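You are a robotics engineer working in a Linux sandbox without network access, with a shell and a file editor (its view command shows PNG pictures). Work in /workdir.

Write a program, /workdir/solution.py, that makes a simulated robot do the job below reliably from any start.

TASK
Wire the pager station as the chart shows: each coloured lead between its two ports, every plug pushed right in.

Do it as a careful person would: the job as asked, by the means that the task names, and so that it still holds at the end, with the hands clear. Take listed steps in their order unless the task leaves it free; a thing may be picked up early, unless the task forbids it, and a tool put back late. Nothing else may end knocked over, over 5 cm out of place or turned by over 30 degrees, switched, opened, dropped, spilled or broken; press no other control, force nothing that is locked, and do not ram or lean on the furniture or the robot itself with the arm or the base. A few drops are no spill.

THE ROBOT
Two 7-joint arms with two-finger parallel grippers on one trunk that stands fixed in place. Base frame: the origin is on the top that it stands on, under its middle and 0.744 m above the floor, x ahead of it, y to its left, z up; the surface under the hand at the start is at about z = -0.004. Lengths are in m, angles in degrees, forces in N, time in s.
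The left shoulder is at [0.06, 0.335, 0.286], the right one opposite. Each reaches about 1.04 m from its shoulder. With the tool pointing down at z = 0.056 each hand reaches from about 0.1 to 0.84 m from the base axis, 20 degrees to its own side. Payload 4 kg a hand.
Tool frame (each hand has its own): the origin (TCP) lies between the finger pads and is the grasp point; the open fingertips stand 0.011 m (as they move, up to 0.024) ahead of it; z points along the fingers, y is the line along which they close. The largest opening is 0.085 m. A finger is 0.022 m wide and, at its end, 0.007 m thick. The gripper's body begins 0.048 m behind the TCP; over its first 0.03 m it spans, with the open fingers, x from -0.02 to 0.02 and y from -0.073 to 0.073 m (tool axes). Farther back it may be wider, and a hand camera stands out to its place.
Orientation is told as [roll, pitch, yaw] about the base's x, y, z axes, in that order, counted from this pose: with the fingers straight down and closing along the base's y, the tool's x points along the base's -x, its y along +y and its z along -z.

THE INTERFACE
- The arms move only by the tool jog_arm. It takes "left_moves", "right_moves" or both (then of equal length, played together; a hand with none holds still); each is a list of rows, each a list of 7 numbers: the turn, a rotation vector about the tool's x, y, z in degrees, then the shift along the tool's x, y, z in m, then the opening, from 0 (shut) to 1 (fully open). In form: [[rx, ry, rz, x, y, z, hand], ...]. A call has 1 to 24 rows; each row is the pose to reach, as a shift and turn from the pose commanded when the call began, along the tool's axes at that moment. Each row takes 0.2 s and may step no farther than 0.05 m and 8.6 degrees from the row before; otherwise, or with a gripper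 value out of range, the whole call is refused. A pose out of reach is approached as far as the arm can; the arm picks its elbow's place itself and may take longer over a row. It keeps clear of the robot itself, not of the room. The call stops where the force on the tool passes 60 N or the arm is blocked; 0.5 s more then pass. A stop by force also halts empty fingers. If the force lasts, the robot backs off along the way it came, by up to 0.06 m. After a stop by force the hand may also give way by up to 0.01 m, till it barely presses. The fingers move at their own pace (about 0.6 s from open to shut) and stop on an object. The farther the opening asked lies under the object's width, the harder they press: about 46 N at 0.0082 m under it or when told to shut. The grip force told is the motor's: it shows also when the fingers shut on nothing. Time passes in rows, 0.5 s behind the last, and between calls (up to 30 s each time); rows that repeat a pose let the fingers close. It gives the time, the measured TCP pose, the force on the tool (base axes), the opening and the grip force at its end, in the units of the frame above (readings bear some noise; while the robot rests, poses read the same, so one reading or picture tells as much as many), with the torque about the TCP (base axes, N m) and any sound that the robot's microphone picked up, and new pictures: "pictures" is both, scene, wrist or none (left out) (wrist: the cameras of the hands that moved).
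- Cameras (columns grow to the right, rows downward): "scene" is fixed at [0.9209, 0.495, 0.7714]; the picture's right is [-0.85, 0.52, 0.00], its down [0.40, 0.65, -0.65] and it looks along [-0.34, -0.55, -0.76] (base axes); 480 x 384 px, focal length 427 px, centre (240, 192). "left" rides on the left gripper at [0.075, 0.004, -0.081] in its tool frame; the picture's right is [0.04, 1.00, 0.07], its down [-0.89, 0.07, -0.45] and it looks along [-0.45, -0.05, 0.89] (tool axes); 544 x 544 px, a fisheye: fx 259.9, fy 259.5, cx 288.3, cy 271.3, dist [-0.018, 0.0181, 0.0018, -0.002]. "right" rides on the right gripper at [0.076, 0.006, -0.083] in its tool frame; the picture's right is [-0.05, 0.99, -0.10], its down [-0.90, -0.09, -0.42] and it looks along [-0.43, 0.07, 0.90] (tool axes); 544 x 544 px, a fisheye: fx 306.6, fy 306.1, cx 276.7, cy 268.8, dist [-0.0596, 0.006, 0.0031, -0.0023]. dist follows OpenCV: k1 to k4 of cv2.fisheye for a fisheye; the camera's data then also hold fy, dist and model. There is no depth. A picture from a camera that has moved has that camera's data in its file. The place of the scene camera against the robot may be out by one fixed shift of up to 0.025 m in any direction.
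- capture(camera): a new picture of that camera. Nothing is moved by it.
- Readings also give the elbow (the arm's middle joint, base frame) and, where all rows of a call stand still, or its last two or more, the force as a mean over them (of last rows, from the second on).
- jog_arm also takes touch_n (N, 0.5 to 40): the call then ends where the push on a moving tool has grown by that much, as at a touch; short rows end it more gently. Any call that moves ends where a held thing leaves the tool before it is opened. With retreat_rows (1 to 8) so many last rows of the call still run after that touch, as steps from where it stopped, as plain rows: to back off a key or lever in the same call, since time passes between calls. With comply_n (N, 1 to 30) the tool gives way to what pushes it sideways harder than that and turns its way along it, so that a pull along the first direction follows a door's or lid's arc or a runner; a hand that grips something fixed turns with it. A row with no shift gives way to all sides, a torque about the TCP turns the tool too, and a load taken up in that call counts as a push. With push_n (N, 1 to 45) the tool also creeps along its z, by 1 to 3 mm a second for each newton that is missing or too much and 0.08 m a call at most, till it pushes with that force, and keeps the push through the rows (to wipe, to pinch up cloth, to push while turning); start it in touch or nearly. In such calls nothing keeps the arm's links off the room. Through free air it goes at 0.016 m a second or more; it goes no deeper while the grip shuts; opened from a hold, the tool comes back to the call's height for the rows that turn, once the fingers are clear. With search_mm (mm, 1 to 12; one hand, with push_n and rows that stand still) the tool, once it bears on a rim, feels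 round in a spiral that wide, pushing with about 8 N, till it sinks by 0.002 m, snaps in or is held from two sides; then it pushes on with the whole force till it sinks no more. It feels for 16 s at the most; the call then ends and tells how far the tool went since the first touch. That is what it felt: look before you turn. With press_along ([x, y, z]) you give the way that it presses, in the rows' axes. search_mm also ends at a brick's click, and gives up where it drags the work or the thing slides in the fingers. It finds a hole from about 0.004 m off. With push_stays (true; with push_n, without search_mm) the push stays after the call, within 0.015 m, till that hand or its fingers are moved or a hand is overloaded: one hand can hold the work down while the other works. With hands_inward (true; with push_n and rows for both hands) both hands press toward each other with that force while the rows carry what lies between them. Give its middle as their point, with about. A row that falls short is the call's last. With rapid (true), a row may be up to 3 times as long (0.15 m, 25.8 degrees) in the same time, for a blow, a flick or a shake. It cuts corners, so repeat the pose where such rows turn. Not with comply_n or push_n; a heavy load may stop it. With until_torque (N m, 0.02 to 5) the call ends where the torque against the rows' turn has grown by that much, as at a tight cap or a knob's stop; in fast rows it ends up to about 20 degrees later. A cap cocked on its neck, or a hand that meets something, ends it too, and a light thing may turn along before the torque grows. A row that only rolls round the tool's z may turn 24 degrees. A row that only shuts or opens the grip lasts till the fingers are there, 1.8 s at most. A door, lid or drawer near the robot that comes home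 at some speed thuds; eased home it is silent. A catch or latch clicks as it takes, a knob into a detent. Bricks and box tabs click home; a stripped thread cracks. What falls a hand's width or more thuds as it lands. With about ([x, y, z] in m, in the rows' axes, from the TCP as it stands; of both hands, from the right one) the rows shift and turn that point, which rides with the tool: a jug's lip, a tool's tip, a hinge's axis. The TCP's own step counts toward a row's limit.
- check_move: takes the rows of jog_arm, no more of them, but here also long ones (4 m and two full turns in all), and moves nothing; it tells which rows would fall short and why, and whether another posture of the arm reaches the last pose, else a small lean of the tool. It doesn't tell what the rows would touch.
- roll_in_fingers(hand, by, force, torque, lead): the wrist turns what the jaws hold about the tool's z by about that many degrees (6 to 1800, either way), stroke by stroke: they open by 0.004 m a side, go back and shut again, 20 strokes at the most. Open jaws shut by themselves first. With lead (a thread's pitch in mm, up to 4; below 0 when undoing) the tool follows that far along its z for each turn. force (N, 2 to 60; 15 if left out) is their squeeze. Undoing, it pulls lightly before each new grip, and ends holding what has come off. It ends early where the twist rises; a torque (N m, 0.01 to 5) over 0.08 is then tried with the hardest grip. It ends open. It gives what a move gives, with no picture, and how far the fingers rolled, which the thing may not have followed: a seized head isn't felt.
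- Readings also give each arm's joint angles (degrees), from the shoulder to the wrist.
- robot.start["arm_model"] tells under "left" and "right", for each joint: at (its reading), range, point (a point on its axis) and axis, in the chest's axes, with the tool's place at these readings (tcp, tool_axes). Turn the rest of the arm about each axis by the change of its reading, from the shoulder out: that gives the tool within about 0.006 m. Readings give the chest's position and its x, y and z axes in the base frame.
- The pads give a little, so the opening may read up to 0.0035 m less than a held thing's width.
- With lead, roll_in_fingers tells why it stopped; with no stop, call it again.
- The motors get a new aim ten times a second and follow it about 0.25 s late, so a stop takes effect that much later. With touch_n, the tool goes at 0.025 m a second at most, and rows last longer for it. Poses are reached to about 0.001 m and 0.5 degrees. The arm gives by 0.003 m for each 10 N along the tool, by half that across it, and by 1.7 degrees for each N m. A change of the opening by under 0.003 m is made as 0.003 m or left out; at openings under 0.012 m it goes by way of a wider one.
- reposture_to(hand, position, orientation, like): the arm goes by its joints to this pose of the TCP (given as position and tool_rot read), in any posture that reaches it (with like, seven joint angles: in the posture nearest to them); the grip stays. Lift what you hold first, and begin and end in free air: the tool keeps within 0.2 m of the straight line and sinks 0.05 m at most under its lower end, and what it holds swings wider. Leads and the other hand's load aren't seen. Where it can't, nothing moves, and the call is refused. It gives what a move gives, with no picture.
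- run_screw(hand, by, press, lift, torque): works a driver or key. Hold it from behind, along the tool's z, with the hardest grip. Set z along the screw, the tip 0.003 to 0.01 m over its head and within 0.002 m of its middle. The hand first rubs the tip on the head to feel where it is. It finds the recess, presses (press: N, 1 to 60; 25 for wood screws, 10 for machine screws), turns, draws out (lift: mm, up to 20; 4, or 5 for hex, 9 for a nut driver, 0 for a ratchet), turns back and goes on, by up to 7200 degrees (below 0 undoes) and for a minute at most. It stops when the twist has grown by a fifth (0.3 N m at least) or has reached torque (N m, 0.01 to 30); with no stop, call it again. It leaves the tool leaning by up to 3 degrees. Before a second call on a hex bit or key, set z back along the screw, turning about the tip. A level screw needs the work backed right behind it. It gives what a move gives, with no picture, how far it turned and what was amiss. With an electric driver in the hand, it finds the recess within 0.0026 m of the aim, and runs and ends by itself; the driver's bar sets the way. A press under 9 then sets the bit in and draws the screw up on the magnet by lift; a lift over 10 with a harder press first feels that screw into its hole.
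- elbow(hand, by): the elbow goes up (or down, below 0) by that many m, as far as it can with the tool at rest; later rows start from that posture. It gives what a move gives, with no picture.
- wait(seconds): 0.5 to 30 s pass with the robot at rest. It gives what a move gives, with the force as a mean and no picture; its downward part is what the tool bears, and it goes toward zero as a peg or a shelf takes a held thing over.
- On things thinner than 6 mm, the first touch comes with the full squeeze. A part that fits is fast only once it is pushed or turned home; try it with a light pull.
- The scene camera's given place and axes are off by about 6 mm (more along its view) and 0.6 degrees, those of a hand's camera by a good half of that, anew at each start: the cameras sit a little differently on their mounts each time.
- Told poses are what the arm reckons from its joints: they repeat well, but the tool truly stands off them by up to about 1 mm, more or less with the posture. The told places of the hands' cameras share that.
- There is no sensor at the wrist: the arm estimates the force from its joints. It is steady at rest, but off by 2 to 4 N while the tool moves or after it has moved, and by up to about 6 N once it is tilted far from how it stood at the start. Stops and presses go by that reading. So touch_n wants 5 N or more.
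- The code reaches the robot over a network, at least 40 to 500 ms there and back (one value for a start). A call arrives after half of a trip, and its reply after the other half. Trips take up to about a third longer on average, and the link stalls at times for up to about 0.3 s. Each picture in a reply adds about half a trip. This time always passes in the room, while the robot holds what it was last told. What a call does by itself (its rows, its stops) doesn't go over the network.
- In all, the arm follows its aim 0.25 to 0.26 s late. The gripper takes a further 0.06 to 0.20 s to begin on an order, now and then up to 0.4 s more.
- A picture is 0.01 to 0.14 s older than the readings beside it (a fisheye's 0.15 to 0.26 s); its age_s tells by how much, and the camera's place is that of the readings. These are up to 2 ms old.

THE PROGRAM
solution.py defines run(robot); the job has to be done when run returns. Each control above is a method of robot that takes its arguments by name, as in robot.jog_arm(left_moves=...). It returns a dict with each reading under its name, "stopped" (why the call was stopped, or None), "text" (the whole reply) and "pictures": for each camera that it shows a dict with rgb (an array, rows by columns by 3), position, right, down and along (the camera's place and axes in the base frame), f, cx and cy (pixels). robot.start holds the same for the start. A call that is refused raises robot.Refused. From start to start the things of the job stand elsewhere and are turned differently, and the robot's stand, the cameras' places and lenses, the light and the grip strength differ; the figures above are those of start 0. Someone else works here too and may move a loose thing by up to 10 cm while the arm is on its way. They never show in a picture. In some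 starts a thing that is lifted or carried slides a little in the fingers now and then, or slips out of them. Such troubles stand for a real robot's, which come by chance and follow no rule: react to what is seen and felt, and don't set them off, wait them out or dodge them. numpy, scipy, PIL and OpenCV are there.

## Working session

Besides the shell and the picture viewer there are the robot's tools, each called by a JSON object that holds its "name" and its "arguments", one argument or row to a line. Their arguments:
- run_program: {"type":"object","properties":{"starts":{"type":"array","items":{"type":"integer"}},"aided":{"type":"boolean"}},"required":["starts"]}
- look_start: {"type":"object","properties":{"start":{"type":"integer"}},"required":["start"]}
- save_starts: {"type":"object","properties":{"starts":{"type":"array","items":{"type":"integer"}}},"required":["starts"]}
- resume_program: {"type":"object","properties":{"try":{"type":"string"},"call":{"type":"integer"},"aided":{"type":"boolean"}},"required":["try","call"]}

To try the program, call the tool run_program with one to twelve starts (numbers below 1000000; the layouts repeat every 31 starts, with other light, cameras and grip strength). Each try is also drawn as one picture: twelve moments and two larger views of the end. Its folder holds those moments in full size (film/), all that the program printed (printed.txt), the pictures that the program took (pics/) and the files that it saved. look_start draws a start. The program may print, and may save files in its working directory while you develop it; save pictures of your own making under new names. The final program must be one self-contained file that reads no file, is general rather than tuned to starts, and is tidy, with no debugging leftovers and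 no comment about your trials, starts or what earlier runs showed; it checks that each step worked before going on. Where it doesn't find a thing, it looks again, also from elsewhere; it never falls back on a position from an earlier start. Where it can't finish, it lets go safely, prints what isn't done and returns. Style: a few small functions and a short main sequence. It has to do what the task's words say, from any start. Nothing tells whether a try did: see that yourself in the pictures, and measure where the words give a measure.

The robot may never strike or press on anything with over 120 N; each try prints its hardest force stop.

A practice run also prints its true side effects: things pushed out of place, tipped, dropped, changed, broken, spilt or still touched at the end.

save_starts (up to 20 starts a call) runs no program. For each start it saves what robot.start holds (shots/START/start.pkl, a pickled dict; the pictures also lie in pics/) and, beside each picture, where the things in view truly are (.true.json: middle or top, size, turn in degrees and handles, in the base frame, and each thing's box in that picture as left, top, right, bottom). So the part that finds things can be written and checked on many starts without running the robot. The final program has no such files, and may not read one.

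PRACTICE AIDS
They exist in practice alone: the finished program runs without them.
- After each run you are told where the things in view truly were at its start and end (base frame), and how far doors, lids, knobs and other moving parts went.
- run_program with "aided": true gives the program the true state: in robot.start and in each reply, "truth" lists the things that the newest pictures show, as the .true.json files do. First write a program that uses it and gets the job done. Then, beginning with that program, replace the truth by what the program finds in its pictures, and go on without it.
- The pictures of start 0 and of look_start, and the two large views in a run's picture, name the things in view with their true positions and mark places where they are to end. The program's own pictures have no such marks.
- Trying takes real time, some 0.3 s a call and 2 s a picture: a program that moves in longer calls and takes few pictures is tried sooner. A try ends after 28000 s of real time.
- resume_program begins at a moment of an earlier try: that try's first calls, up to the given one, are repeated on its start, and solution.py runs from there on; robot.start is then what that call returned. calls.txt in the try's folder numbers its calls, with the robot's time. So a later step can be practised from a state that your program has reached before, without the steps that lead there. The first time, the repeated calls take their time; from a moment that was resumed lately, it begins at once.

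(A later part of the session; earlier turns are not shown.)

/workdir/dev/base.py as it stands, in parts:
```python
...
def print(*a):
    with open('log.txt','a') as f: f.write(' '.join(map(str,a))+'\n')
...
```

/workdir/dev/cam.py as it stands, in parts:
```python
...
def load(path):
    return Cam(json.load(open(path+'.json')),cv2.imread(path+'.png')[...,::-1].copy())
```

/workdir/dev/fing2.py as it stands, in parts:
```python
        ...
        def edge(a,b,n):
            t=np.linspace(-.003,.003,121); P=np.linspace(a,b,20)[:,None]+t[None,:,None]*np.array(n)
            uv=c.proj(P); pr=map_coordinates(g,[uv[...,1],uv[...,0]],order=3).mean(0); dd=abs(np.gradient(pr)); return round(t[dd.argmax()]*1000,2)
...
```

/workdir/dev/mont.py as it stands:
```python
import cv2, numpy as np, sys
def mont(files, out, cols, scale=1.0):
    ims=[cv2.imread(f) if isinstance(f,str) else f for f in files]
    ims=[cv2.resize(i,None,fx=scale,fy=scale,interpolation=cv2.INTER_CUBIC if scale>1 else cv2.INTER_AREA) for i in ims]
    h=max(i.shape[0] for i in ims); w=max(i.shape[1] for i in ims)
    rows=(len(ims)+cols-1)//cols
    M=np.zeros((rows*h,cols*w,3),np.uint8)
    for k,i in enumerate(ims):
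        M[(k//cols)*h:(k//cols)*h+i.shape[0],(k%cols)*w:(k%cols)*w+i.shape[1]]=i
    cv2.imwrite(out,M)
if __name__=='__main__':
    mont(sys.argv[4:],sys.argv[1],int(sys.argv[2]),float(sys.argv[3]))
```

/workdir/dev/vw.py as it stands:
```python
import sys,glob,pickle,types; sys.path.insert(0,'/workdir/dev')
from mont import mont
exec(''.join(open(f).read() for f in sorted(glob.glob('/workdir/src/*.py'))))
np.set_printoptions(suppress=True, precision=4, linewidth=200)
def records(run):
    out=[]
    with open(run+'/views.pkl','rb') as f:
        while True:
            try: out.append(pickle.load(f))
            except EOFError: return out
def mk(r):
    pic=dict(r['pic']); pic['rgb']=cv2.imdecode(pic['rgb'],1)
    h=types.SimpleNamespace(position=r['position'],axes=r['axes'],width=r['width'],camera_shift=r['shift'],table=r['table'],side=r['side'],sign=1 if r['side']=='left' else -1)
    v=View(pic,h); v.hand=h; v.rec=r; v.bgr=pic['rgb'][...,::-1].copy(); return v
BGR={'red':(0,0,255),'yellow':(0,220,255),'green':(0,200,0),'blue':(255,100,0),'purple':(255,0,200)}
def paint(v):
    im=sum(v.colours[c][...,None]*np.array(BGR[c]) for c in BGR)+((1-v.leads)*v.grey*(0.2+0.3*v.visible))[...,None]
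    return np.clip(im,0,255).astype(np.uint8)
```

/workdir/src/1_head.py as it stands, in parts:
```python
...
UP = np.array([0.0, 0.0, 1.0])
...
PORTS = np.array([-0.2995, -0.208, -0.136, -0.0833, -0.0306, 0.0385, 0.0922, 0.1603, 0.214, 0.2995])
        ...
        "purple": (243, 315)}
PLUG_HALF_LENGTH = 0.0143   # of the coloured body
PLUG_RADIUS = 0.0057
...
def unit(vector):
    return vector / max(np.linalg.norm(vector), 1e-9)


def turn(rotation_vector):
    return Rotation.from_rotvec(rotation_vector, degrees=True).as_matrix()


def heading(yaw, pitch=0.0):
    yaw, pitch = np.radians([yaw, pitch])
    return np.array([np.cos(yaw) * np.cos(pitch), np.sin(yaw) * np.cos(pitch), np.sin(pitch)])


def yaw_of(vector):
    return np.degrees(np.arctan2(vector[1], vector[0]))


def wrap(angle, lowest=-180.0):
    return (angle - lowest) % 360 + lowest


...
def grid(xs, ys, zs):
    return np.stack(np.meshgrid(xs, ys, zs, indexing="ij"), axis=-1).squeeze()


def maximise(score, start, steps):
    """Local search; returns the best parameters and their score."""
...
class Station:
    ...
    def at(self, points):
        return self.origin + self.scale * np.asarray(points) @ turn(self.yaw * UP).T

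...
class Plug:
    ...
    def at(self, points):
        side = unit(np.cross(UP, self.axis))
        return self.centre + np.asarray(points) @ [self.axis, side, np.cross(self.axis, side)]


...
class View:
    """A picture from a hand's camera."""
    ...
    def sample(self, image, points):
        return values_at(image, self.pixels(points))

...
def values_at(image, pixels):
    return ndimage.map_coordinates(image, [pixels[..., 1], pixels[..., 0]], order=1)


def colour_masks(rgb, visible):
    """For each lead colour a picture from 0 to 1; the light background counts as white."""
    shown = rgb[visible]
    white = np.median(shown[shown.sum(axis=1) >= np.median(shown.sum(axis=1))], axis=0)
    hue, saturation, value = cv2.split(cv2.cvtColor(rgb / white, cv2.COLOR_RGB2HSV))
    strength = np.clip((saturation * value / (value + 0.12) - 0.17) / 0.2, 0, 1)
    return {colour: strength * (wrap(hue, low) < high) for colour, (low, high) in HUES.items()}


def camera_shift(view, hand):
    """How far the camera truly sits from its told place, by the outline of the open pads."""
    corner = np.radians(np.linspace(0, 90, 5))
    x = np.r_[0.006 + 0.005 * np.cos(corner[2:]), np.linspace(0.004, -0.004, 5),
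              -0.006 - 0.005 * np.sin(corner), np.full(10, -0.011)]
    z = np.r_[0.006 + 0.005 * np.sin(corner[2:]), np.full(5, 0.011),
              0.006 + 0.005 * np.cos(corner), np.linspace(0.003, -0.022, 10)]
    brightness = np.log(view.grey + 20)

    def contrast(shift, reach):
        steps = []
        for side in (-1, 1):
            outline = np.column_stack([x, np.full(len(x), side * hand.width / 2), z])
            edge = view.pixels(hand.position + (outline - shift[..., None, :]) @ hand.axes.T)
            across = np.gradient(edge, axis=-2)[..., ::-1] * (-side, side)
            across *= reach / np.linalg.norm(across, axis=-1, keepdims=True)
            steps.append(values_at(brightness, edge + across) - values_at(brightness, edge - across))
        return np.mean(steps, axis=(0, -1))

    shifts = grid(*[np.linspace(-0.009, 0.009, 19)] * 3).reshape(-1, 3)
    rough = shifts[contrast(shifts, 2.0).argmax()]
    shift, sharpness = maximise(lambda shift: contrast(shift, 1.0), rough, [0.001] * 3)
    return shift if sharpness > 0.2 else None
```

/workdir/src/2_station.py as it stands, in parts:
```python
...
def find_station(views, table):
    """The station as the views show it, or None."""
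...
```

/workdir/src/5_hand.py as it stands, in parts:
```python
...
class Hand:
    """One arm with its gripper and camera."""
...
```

View /workdir/dev/m.png

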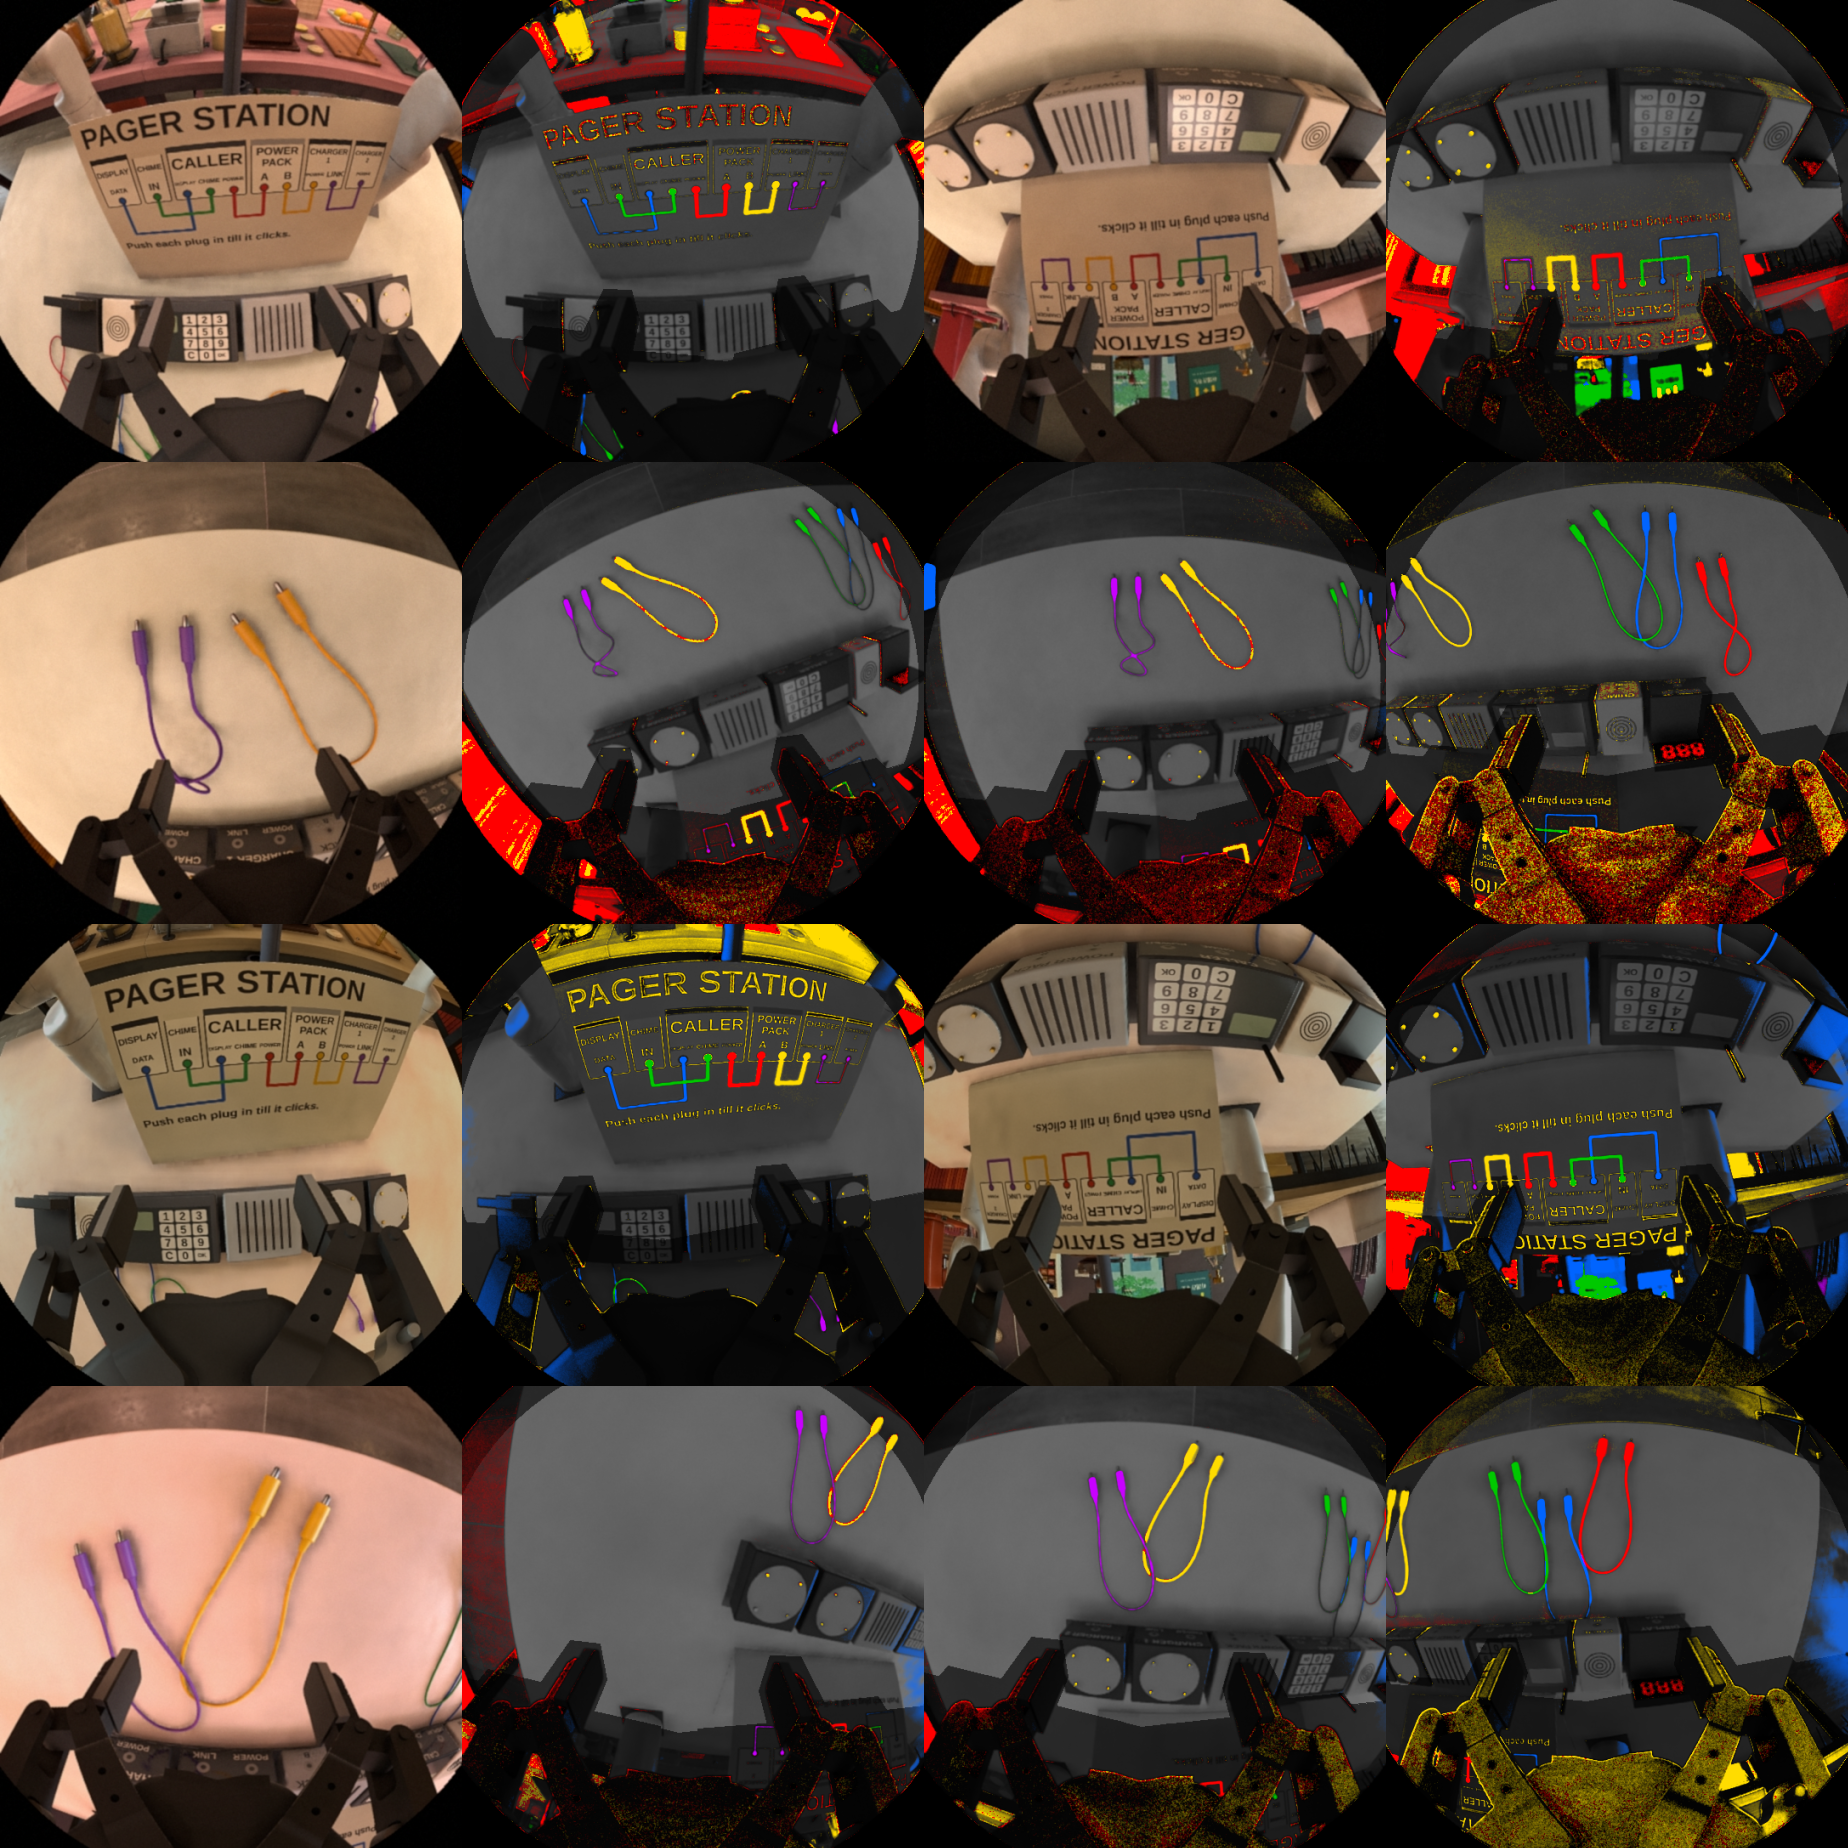

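```bash
cd /workdir; python3 - <<'E'
s=open('src/1_head.py').read()
a=s.index('def colour_masks'); b=s.index('def camera_shift')
s=s[:a]+'''def balanced(rgb, visible):
    """Hue, saturation and value, with the light background as white and the gripper as grey."""
    def measure(white):
        level = dark.mean() / white.mean(axis=-1, keepdims=True)
        even = np.maximum(level + (rgb - dark) * (1 - level) / (white - dark), 0)
        hue, saturation, value = cv2.split(cv2.cvtColor(np.float32(even), cv2.COLOR_RGB2HSV))
        return hue, saturation * value / (value + 0.15), value

    shown = rgb[visible]
    white = np.median(shown[shown.sum(axis=1) >= np.median(shown.sum(axis=1))], axis=0)
    dark = np.median(rgb[-90:-20, 180:-180], axis=(0, 1))
    _, saturation, value = measure(white)
    plain = (visible & (saturation < 0.25) & (value > 0.5))[::4, ::4, None]
    tint = ((ndimage.gaussian_filter(rgb[::4, ::4] * plain, (6, 6, 0)) + 0.02 * white)
            / (ndimage.gaussian_filter(np.float32(plain), (6, 6, 0)) + 0.02))
    return measure(cv2.resize(tint, visible.shape[::-1]))


def colour_masks(rgb, visible):
    """For each lead colour, how surely each pixel has it, from 0 to 1."""
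    hue, saturation, _ = balanced(cv2.GaussianBlur(rgb, (0, 0), 0.6), visible)
    return {colour: np.clip(0.5 + (saturation - least) / 0.16, 0, 1) * (wrap(hue, low) < high)
            for colour, (low, high, least) in COLOURS.items()}


'''+s[b:]
a=s.index('HUES = '); b=s.index('PLUG_HALF_LENGTH =')
s=s[:a]+'''COLOURS = {"red": (-42, 23, 0.36), "yellow": (23, 80, 0.34), "green": (80, 180, 0.23),
           "blue": (180, 243, 0.29), "purple": (243, 318, 0.22)}    # hue from, to, least saturation
'''+s[b:]
open('src/1_head.py','w').write(s)
E
cat > src/3_chart.py <<'E'
# ---------------------------------------------------------------- reading the chart

def mean_over(image, shape):
    return cv2.filter2D(image, -1, np.float32(shape / shape.sum()), borderType=cv2.BORDER_CONSTANT)


def peaks(score, count, spacing):
    """The highest places of a map, as (row, column), at least spacing cells apart."""
    score, found = score.copy(), []
    for _ in range(count):
        row, column = np.unravel_index(score.argmax(), score.shape)
        found.append((row, column))
        cv2.circle(score, (int(column), int(row)), spacing, -9, -1)
    return found


def chart_colours(view, station):
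    """The colour for each port, or None. The chart draws the ports as a row of dots, in the
    station's own order and spacing, and each lead as a line that hangs from two of them."""
    slope = station.at([-0.26, 0, 0.16]), heading(station.yaw + 180, 65), station.along
    cells = grid(np.arange(-0.18, 0.18, 0.001), np.arange(-0.4, 0.4, 0.001), 0)[..., :2]
    pixels = view.pixels(slope[0] + cells @ slope[1:])
    up, side = np.mgrid[-24:25, -24:25]
    radius = np.hypot(up, side)
    dots = []
    for colour, mask in view.colours.items():
        chart = values_at(mask * view.visible, pixels)
        dot = mean_over(chart, radius < 3)
        line = mean_over(cv2.dilate(chart, np.ones((1, 11))), (side == 0) & (up < -6))
        around = mean_over(chart, (abs(radius - 11) < 2) & (up > -5))
        above = mean_over(cv2.dilate(chart, np.ones((1, 11))), (side == 0) & (abs(up - 11) < 3))
        score = np.minimum(dot, 2 * line) - 4 * around - above
        dots += [(column, row, score[row, column], colour) for row, column in peaks(score, 2, 20)]
    columns, rows, scores, colours = zip(*sorted(dots))
    pitch = (columns[-1] - columns[0]) / (len(PORTS) - 1)
    off_row = rows - np.polyval(np.polyfit(PORTS, rows, 2), PORTS)
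    off_place = columns - np.polyval(np.polyfit(PORTS, columns, 2), PORTS)
    return colours if min(scores) > 0.2 and np.hypot(off_row, off_place).max() < 0.15 * pitch else None


E
cat > src/4_plug.py <<'E'
# ---------------------------------------------------------------- finding plugs

def outline_match(view, plug, scale):
    """From 0 to 1, how well the colour's edge in the picture follows this plug's outline."""
    sight = unit(plug.centre - view.position)
    side = unit(np.cross(sight, plug.axis))
    near = np.cross(side, plug.axis) * np.sign(sight @ plug.axis)
    radius, half = scale * PLUG_RADIUS, scale * PLUG_HALF_LENGTH
    angles = np.radians(np.linspace(-70, 70, 10))[:, None]
    rim = half * plug.axis + 0.92 * radius * (np.sin(angles) * side + np.cos(angles) * near)
    flank = np.linspace(-half, half, 10)[1:-1, None] * plug.axis
    taper = np.linspace(0.004, 0.009, 3)[:, None]
    edges = [(rim, plug.axis), (-rim[[0, 1, -2, -1]], -plug.axis)]
    for way in (side, -side):
        edges += [(flank + radius * way, way),
                  (-(half + taper) * plug.axis + scale * (0.004 - 0.17 * taper) * way, way)]
    points = plug.centre + np.vstack([edge for edge, _ in edges])
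    outward = np.vstack([np.broadcast_to(way, edge.shape) for edge, way in edges])
    offsets = np.array([-0.0014, -0.0005, 0.0005, 0.0014])
    seen = view.sample(view.colours[plug.colour], points + offsets[:, None, None] * outward)
    return seen[:2].mean() - seen[2:].mean()


def spot_plugs(view, colour, middle, extent, scale):
    """The plugs of one colour that lie about level with middle and within extent of it."""
    step = 0.0015
    plane = middle + grid(np.arange(-extent[0], extent[0], step), np.arange(-extent[1], extent[1], step), 0)
    top = view.sample(view.colours[colour] * view.visible, plane)
    thickness = cv2.GaussianBlur(top, (0, 0), 3) - cv2.GaussianBlur(top, (0, 0), 12)
    body = grid(np.linspace(-0.012, 0.012, 7), [-0.0035, 0, 0.0035], 0).reshape(-1, 3)
    tail = grid(np.linspace(-0.028, -0.017, 5), 0, 0)
    ahead = grid([0.02, 0.023, 0.026], [-0.002, 0, 0.002], 0).reshape(-1, 3)
    beside = grid(np.linspace(-0.016, 0.016, 7), [-0.009, 0.009], 0).reshape(-1, 3)
    parts = ((body, 1.0), (tail, 0.3), (ahead, -0.3), (beside, -0.7))
    found = []
    for cell in peaks(thickness, 6, 8):
        if thickness[cell] < 0.3:
            break
        centres = plane[cell] + grid(*[np.arange(-6, 7) * step] * 2, 0).reshape(-1, 1, 3)
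        yaws = np.arange(0, 360, 10)
        turns = turn(yaws[:, None] * UP).transpose(0, 2, 1)[:, None]
        scores = sum(weight * view.sample(view.colours[colour], centres + part @ turns).mean(axis=-1)
                     for part, weight in parts)
        which_yaw, which_centre = np.unravel_index(scores.argmax(), scores.shape)
        found.append((scores.max(), Plug(colour, centres[which_centre, 0], heading(yaws[which_yaw]))))
    return [(score, plug) for score, plug in found if score > 0.85]


def best_apart(scored, count):
    """The best of the scored plugs, each taken once."""
    plugs = []
    for _, plug in sorted(scored, key=lambda entry: -entry[0]):
        if all(np.linalg.norm(plug.centre - other.centre) > 0.011 for other in plugs):
            plugs.append(plug)
    return plugs[:count]


def fit_plug(views, plug, scale):
    """The plug's place, height and slope from views on either side of it, and how well they fit."""
    def plug_of(x, y, z, yaw, pitch):
        return Plug(plug.colour, np.array([x, y, z]), heading(yaw, pitch))

    def match(parameters):
        return np.mean([outline_match(view, plug_of(*parameters), scale) for view in views])

    best, fit = maximise(match, [*plug.centre, yaw_of(plug.axis), 0], [0.001, 0.001, 0.0015, 4, 4])
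    return plug_of(*best), fit


E
python3 - <<'E'
import sys; sys.path.insert(0,'dev')
from vw import *
import time,os,json
ims=[]
for s in (0,6,29):
    V=[mk(r) for r in records(f'runs/007_start{s}')]
    ims+=[paint(V[4]),paint(V[2]),paint(V[6]),paint(V[7])]
    t=time.time(); st=find_station(V[:2],0); t1=time.time(); print(chart_colours(V[4],st),t1-t,time.time()-t1)
    T=[t for v in V for t in v.rec['truth'] if 'plug' in t['name']]
    for c in COLOURS:
        t=time.time(); F=[f for v in V[6:8] for f in spot_plugs(v,c,np.array([.65,v.position[1],T[0]['centre'][2]]),(.25,.35),1)]
        print(c,[round(float(f[0]),2) for f in F],[ min((round(np.linalg.norm(p.centre-t['centre'])*1000),round(wrap(2*(yaw_of(p.axis)-t['yaw']+90))/2),round(yaw_of(p.axis))) for t in T) for p in best_apart(F,4)],round(time.time()-t,2))
mont(ims,'dev/m.png',4,0.8)
# colour stats
D={}
for s in sorted(map(int,os.listdir('shots'))):
    d=pickle.load(open(f'shots/{s}/start.pkl','rb'))
    for side in ('left','right'):
        h=Hand(types.SimpleNamespace(start=d),side); v=View(d['pictures'][side],h); H,S,Vv=balanced(cv2.GaussianBlur(np.float32(v.lens['rgb']),(0,0),.6),v.visible>0)
        for t in json.load(open(f'shots/{s}/pics/000_{side}.true.json'))['things']:
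            if 'plug' not in t['name'] or abs(t['centre'][1]-v.position[1])>.25: continue
            x,y=v.pixels(np.array(t['centre'])).round().astype(int); w=np.s_[y-4:y+5,x-4:x+5]
            if v.visible[w].min()<1: continue
            k=np.argsort(S[w].ravel())[-20:]; D.setdefault(t['name'].split()[0],[]).append([np.median(wrap(H[w].ravel()[k],-40)),S[w].ravel()[k].mean(),Vv[w].ravel()[k].mean()])
for k,v in D.items(): print(k,len(v),np.percentile(v,[0,5,50,95,100],axis=0).T.round(2).tolist())
E
```

```text
('blue', 'green', 'blue', 'green', 'red', 'red', 'yellow', 'yellow', 'purple', 'purple') 1.644644021987915 0.4285240173339844
red [1.26, 1.28, 1.28, 1.26, 1.09] [(1, 4, 10), (1, -6, 0), (12, -6, 180)] 0.25
yellow [1.3, 1.29, 1.3, 1.29, 1.16, 1.07] [(2, -3, 0), (1, -3, 0), (14, 7, -170)] 0.29
green [1.22, 1.25, 1.22, 1.2, 1.29, 1.3, 1.29, 1.26, 1.3, 1.26] [(1, 2, -20), (2, 3, -20), (33, 2, 160)] 0.52
blue [1.26, 1.29, 1.26, 1.28, 1.16, 1.06] [(2, -5, 0), (4, 5, 10), (15, 5, -170)] 0.28
purple [1.29, 1.3, 1.29, 1.3, 1.23] [(1, 2, 30), (3, 2, 30)] 0.28
('blue', 'green', 'blue', 'green', 'red', 'red', 'yellow', 'yellow', 'purple', 'purple') 1.3846876621246338 0.32123565673828125
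red [1.27, 1.29, 1.29, 1.27] [(2, 0, 30), (1, 0, 30)] 0.19
yellow [1.23, 1.28, 1.28, 1.22, 1.18] [(3, -1, 50), (4, -1, 50)] 0.19
green [1.0, 1.0, 1.17, 1.18, 1.17, 1.18] [(2, -5, 40), (2, -5, 40)] 0.22
blue [1.24, 1.22, 1.22, 1.23] [(1, -5, 10), (2, -5, 10)] 0.16
purple [1.19, 1.18, 1.16, 1.14, 1.16] [(5, -4, 10), (0, -5, 10)] 0.29
('blue', 'green', 'blue', 'green', 'red', 'red', 'yellow', 'yellow', 'purple', 'purple') 1.7745704650878906 0.42693519592285156
red [1.19, 1.24, 1.19, 1.19, 1.13] [(2, -1, -20), (1, -1, -20)] 0.26
yellow [1.12, 1.15, 1.1, 1.15] [(0, -2, -30), (1, -2, -30)] 0.21
green [1.13, 1.16, 1.12, 1.01, 1.16, 1.29, 1.3, 1.29, 1.3, 1.1, 1.1] [(3, -2, 0), (2, -3, 0), (15, 8, -170), (13, 7, -170)] 0.55
blue [1.18, 1.18, 1.05, 1.3, 1.3, 1.3, 1.3, 1.06, 1.16] [(3, -3, -10), (4, -3, -10), (15, 7, 180)] 0.44
purple [1.25, 1.22, 1.25, 1.22, 1.08, 1.04] [(2, -5, 0), (1, 5, 10), (14, 5, -170), (15, -5, 180)] 0.31
yellow 68 [[37.36, 41.08, 47.72, 52.87, 54.39], [0.51, 0.56, 0.7, 0.83, 0.84], [0.93, 0.97, 1.12, 1.3, 1.35]]
purple 48 [[253.86, 257.34, 263.12, 270.43, 272.98], [0.39, 0.43, 0.48, 0.54, 0.55], [0.71, 0.75, 0.93, 1.09, 1.22]]
blue 66 [[215.95, 217.43, 222.73, 226.34, 227.41], [0.54, 0.54, 0.6, 0.66, 0.7], [0.77, 0.84, 1.04, 1.36, 1.53]]
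red 66 [[-10.55, -9.25, 4.7, 13.62, 15.28], [0.49, 0.54, 0.62, 0.77, 0.8], [0.71, 0.76, 0.88, 1.08, 1.19]]
green 55 [[115.34, 123.4, 137.57, 145.51, 150.11], [0.39, 0.41, 0.47, 0.55, 0.58], [0.62, 0.67, 0.82, 1.06, 1.13]]
```

View /workdir/dev/m.png

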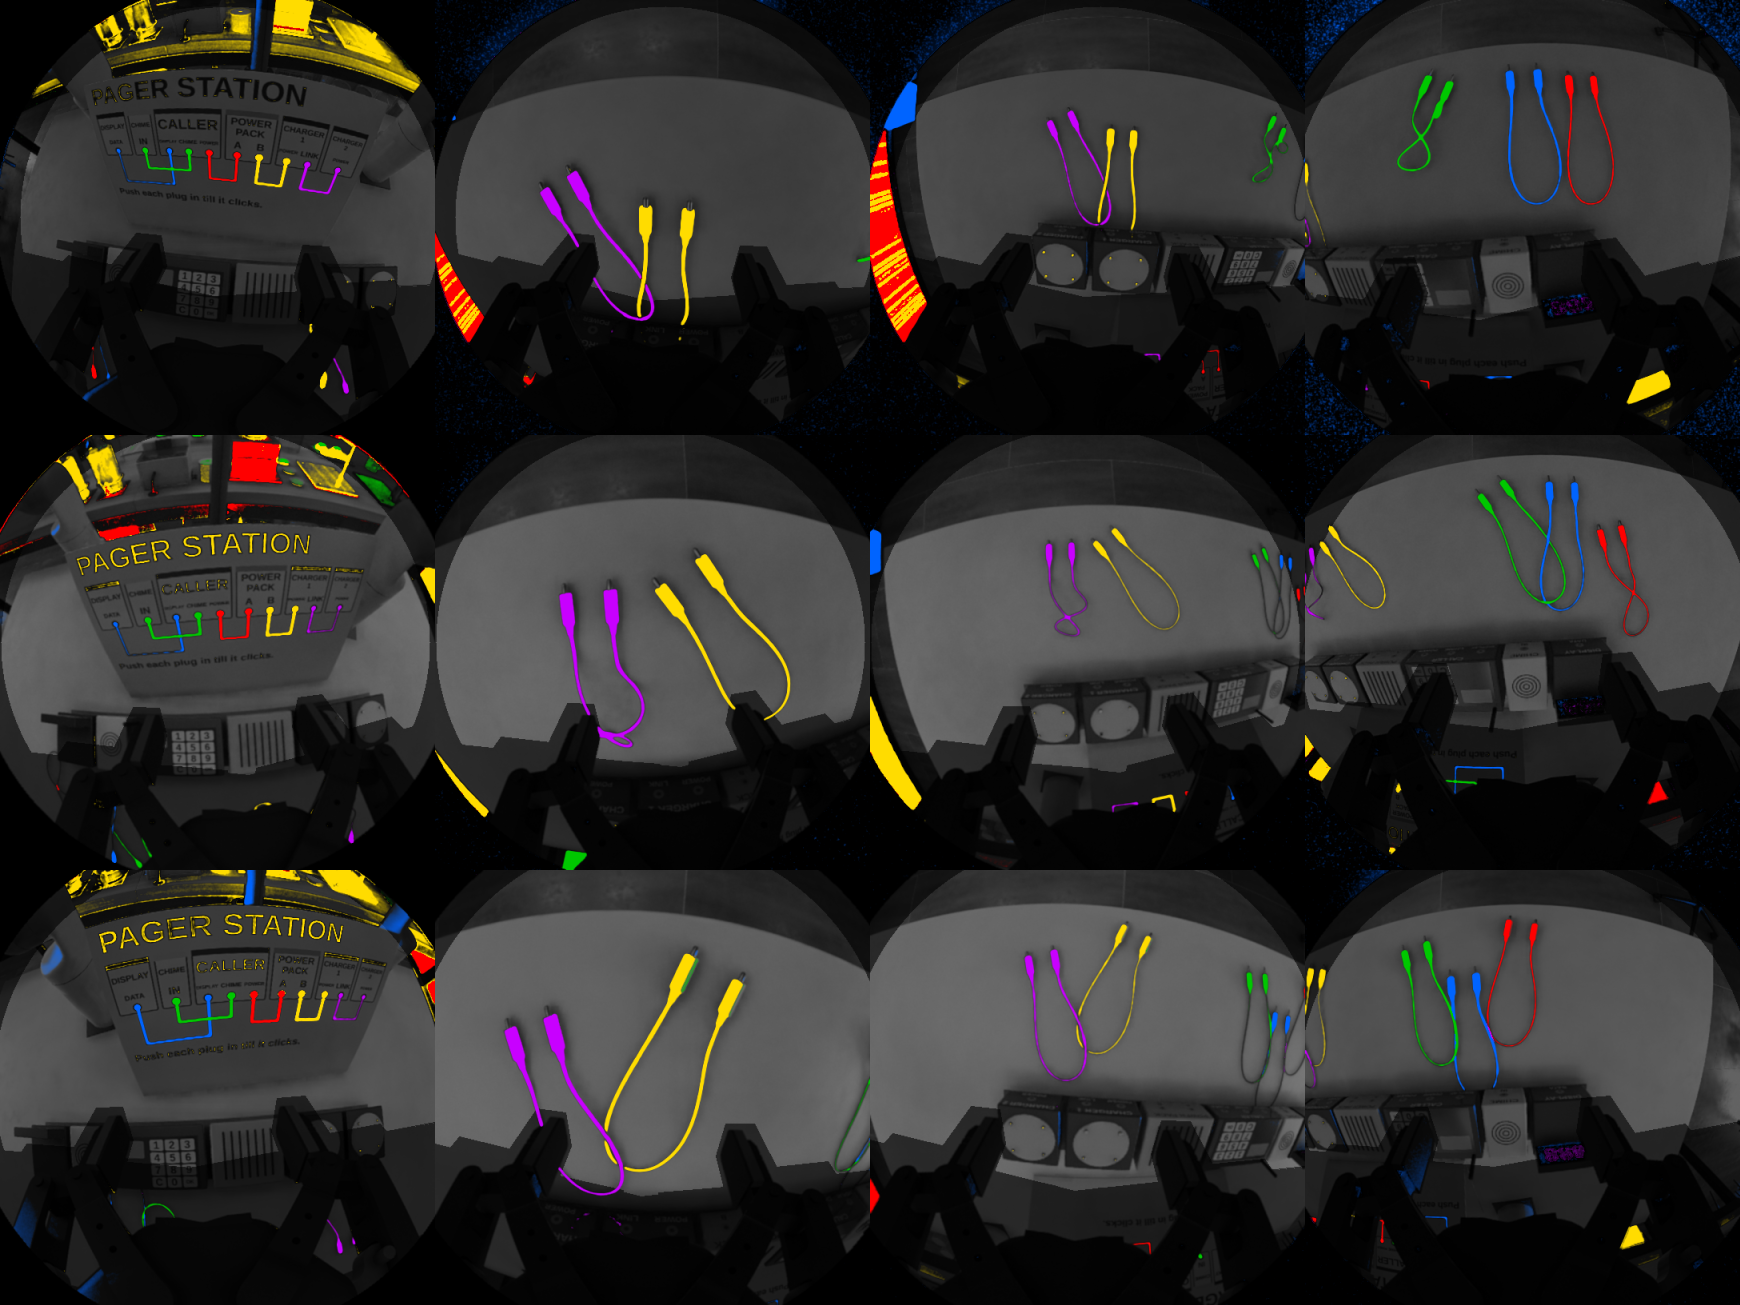

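```bash
cd /workdir && ls . src dev runs && cat src/1_head.py
```

```text
.:
dev
pics
runs
shots
solution.py
src
start0

dev:
ba.pkl
ba.py
base.py
cam.py
col.py
fing.py
fing2.py
logtail.py
m.png
m2.png
mont.py
plg.py
stat.py
stn.py
stn2.py
vw.py

runs:
003_start0
004_start0
004_start3
004_start33
005_start0
006_start3
007_start0
007_start10
007_start29
007_start6

src:
1_head.py
2_station.py
3_chart.py
4_plug.py
5_hand.py
"""Wires the pager station as its chart shows.

The hands' cameras find the station, read the chart and find the plugs. One hand takes a plug
from the table and pushes it into its port while the other holds the station down.
Lengths are in m, angles in degrees, forces in N.
"""
from dataclasses import dataclass, replace

import cv2
import numpy as np
from scipy import ndimage
from scipy.optimize import minimize
from scipy.spatial.transform import Rotation

UP = np.array([0.0, 0.0, 1.0])

# Robot
FULL_OPENING = 0.085
FINGERTIP = 0.0242          # ahead of the TCP, with the fingers nearly shut
WRIST = 0.31                # behind the TCP
EASY_REACH = 0.68           # from shoulder to wrist, with the elbow still bent

# Station. Its frame: x out of the front, y along the row of units, z up from the table.
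PORTS = np.array([-0.2995, -0.208, -0.136, -0.0833, -0.0306, 0.0385, 0.0922, 0.1603, 0.214, 0.2995])
PORT_HEIGHT = 0.035
JACK_PORTS = range(4)       # these take thin, long pins; the others take power plugs
STATION_HEIGHT = 0.066
STATION_DEPTH = 0.105
UNITS = ((-0.346, -0.252, 0.2), (-0.240, -0.176, 1.0), (-0.164, -0.003, 0.2),
         (0.009, 0.122, 0.7), (0.134, 0.240, 0.2), (0.252, 0.346, 0.2))   # from, to, lightness
BARE_TOPS = np.array([-0.208, -0.127, 0.03, 0.065, 0.1, 0.187, 0.299])    # no keys to press here

# Leads
COLOURS = {"red": (-42, 23, 0.36), "yellow": (23, 80, 0.34), "green": (80, 180, 0.23),
           "blue": (180, 243, 0.29), "purple": (243, 318, 0.22)}    # hue from, to, least saturation
PLUG_HALF_LENGTH = 0.0143   # of the coloured body
PLUG_RADIUS = 0.0057


class Setback(Exception):
    """A step did not work out; the table has to be looked at again."""


# ---------------------------------------------------------------- geometry

def unit(vector):
    return vector / max(np.linalg.norm(vector), 1e-9)


def turn(rotation_vector):
    return Rotation.from_rotvec(rotation_vector, degrees=True).as_matrix()


def heading(yaw, pitch=0.0):
    yaw, pitch = np.radians([yaw, pitch])
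    return np.array([np.cos(yaw) * np.cos(pitch), np.sin(yaw) * np.cos(pitch), np.sin(pitch)])


def yaw_of(vector):
    return np.degrees(np.arctan2(vector[1], vector[0]))


def wrap(angle, lowest=-180.0):
    return (angle - lowest) % 360 + lowest


def swing(start, end):
    """The rotation vector that turns one direction into another by the shortest way."""
    normal = np.cross(start, end)
    return unit(normal) * np.degrees(np.arctan2(np.linalg.norm(normal), start @ end))


def attitude(yaw, lean=(0.0, 0.0, 0.0)):
    """Tool axes: fingers down and camera looking towards yaw, then turned by lean."""
    return turn(lean) @ turn(yaw * UP) @ np.diag([-1.0, 1.0, -1.0])


def yaw_and_lean(axes):
    lean = swing(-UP, axes[:, 2])
    return yaw_of(-turn(-lean) @ axes[:, 0]), lean


def grid(xs, ys, zs):
    return np.stack(np.meshgrid(xs, ys, zs, indexing="ij"), axis=-1).squeeze()


def maximise(score, start, steps):
    """Local search; returns the best parameters and their score."""
    start, steps = np.asarray(start, float), np.asarray(steps, float)
    simplex = np.vstack([np.zeros(len(start)), np.eye(len(start))])
    for size in (1.0, -0.5):
        best = minimize(lambda x: -score(start + x * steps), simplex[0], method="Nelder-Mead",
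                        options={"initial_simplex": size * simplex, "xatol": 0.02, "fatol": 1e-4})
        start = start + best.x * steps
    return start, -best.fun


@dataclass
class Station:
    origin: np.ndarray
    yaw: float
    scale: float = 1.0

    def at(self, points):
        return self.origin + self.scale * np.asarray(points) @ turn(self.yaw * UP).T

    def local(self, points):
        return (points - self.origin) @ turn(self.yaw * UP) / self.scale

    def port(self, index):
        return self.at([0, PORTS[index], PORT_HEIGHT])

    @property
    def outward(self):
        return heading(self.yaw)

    @property
    def along(self):
        return heading(self.yaw + 90)


@dataclass
class Plug:
    colour: str
    centre: np.ndarray      # of the coloured body
    axis: np.ndarray        # towards the pin

    def at(self, points):
        side = unit(np.cross(UP, self.axis))
        return self.centre + np.asarray(points) @ [self.axis, side, np.cross(self.axis, side)]


# ---------------------------------------------------------------- pictures

class View:
    """A picture from a hand's camera."""

    def __init__(self, picture, hand):
        self.lens = picture
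        self.position = picture["position"] + hand.axes @ hand.camera_shift
        self.axes = np.column_stack([picture[name] for name in ("right", "down", "along")])
        rgb = np.float32(picture["rgb"])
        self.grey = rgb.mean(axis=2)
        self.visible = self._beside_gripper(hand)
        self.colours = colour_masks(rgb, self.visible > 0)
        self.leads = sum(self.colours.values())

    def pixels(self, points):
        lens, ray = self.lens, (points - self.position) @ self.axes
        off_axis = np.maximum(np.hypot(ray[..., 0], ray[..., 1]), 1e-9)
        angle = np.minimum(np.arctan2(off_axis, ray[..., 2]), 1.4)
        radius = angle * np.polyval([*lens["dist"][::-1], 1.0], angle ** 2)
        return (ray[..., :2] * (radius / off_axis)[..., None] * (lens["f"], lens["fy"])
                + (lens["cx"], lens["cy"]))

    def sample(self, image, points):
        return values_at(image, self.pixels(points))

    def _beside_gripper(self, hand):
        mask = np.zeros_like(self.grey)
        middle = int(self.lens["cx"]), int(self.lens["cy"])
        rim = self.pixels(self.position + self.axes @ heading(0, 32))
        cv2.circle(mask, middle, int(np.linalg.norm(rim - middle)), 1, -1)
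        pad, tip = hand.width / 2, FINGERTIP - 0.013 * (hand.width / FULL_OPENING) ** 2
        parts = (grid([-0.012, 0.012], [pad - 0.001, pad + 0.016], [tip - 0.04, tip + 0.002]),
                 grid([-0.018, 0.018], [pad, pad + 0.04], [tip - 0.06, tip - 0.036]),
                 grid([-0.02, 0.025], [0.005, 0.04, 0.075], [-0.07, -0.04]),
                 grid([-0.04, 0.04], [0.0, 0.04, 0.08], [-0.08, -0.052]))
        for part in parts:
            for side in (-1, 1):
                corners = hand.position + part.reshape(-1, 3) * (1, side, 1) @ hand.axes.T
                cv2.fillConvexPoly(mask, cv2.convexHull(np.int32(self.pixels(corners))), 0)
        return mask


def values_at(image, pixels):
    return ndimage.map_coordinates(image, [pixels[..., 1], pixels[..., 0]], order=1)


def balanced(rgb, visible):
    """Hue, saturation and value, with the light background as white and the gripper as grey."""
    def measure(white):
        level = dark.mean() / white.mean(axis=-1, keepdims=True)
        even = np.maximum(level + (rgb - dark) * (1 - level) / (white - dark), 0)
        hue, saturation, value = cv2.split(cv2.cvtColor(np.float32(even), cv2.COLOR_RGB2HSV))
        return hue, saturation * value / (value + 0.15), value

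    shown = rgb[visible]
    white = np.median(shown[shown.sum(axis=1) >= np.median(shown.sum(axis=1))], axis=0)
    dark = np.median(rgb[-90:-20, 180:-180], axis=(0, 1))
    _, saturation, value = measure(white)
    plain = (visible & (saturation < 0.25) & (value > 0.5))[::4, ::4, None]
    tint = ((ndimage.gaussian_filter(rgb[::4, ::4] * plain, (6, 6, 0)) + 0.02 * white)
            / (ndimage.gaussian_filter(np.float32(plain), (6, 6, 0)) + 0.02))
    return measure(cv2.resize(tint, visible.shape[::-1]))


def colour_masks(rgb, visible):
    """For each lead colour, how surely each pixel has it, from 0 to 1."""
    hue, saturation, _ = balanced(cv2.GaussianBlur(rgb, (0, 0), 0.6), visible)
    return {colour: np.clip(0.5 + (saturation - least) / 0.16, 0, 1) * (wrap(hue, low) < high)
            for colour, (low, high, least) in COLOURS.items()}


def camera_shift(view, hand):
    """How far the camera truly sits from its told place, by the outline of the open pads."""
    corner = np.radians(np.linspace(0, 90, 5))
    x = np.r_[0.006 + 0.005 * np.cos(corner[2:]), np.linspace(0.004, -0.004, 5),
              -0.006 - 0.005 * np.sin(corner), np.full(10, -0.011)]
    z = np.r_[0.006 + 0.005 * np.sin(corner[2:]), np.full(5, 0.011),
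              0.006 + 0.005 * np.cos(corner), np.linspace(0.003, -0.022, 10)]
    brightness = np.log(view.grey + 20)

    def contrast(shift, reach):
        steps = []
        for side in (-1, 1):
            outline = np.column_stack([x, np.full(len(x), side * hand.width / 2), z])
            edge = view.pixels(hand.position + (outline - shift[..., None, :]) @ hand.axes.T)
            across = np.gradient(edge, axis=-2)[..., ::-1] * (-side, side)
            across *= reach / np.linalg.norm(across, axis=-1, keepdims=True)
            steps.append(values_at(brightness, edge + across) - values_at(brightness, edge - across))
        return np.mean(steps, axis=(0, -1))

    shifts = grid(*[np.linspace(-0.009, 0.009, 19)] * 3).reshape(-1, 3)
    rough = shifts[contrast(shifts, 2.0).argmax()]
    shift, sharpness = maximise(lambda shift: contrast(shift, 1.0), rough, [0.001] * 3)
    return shift if sharpness > 0.2 else None
```

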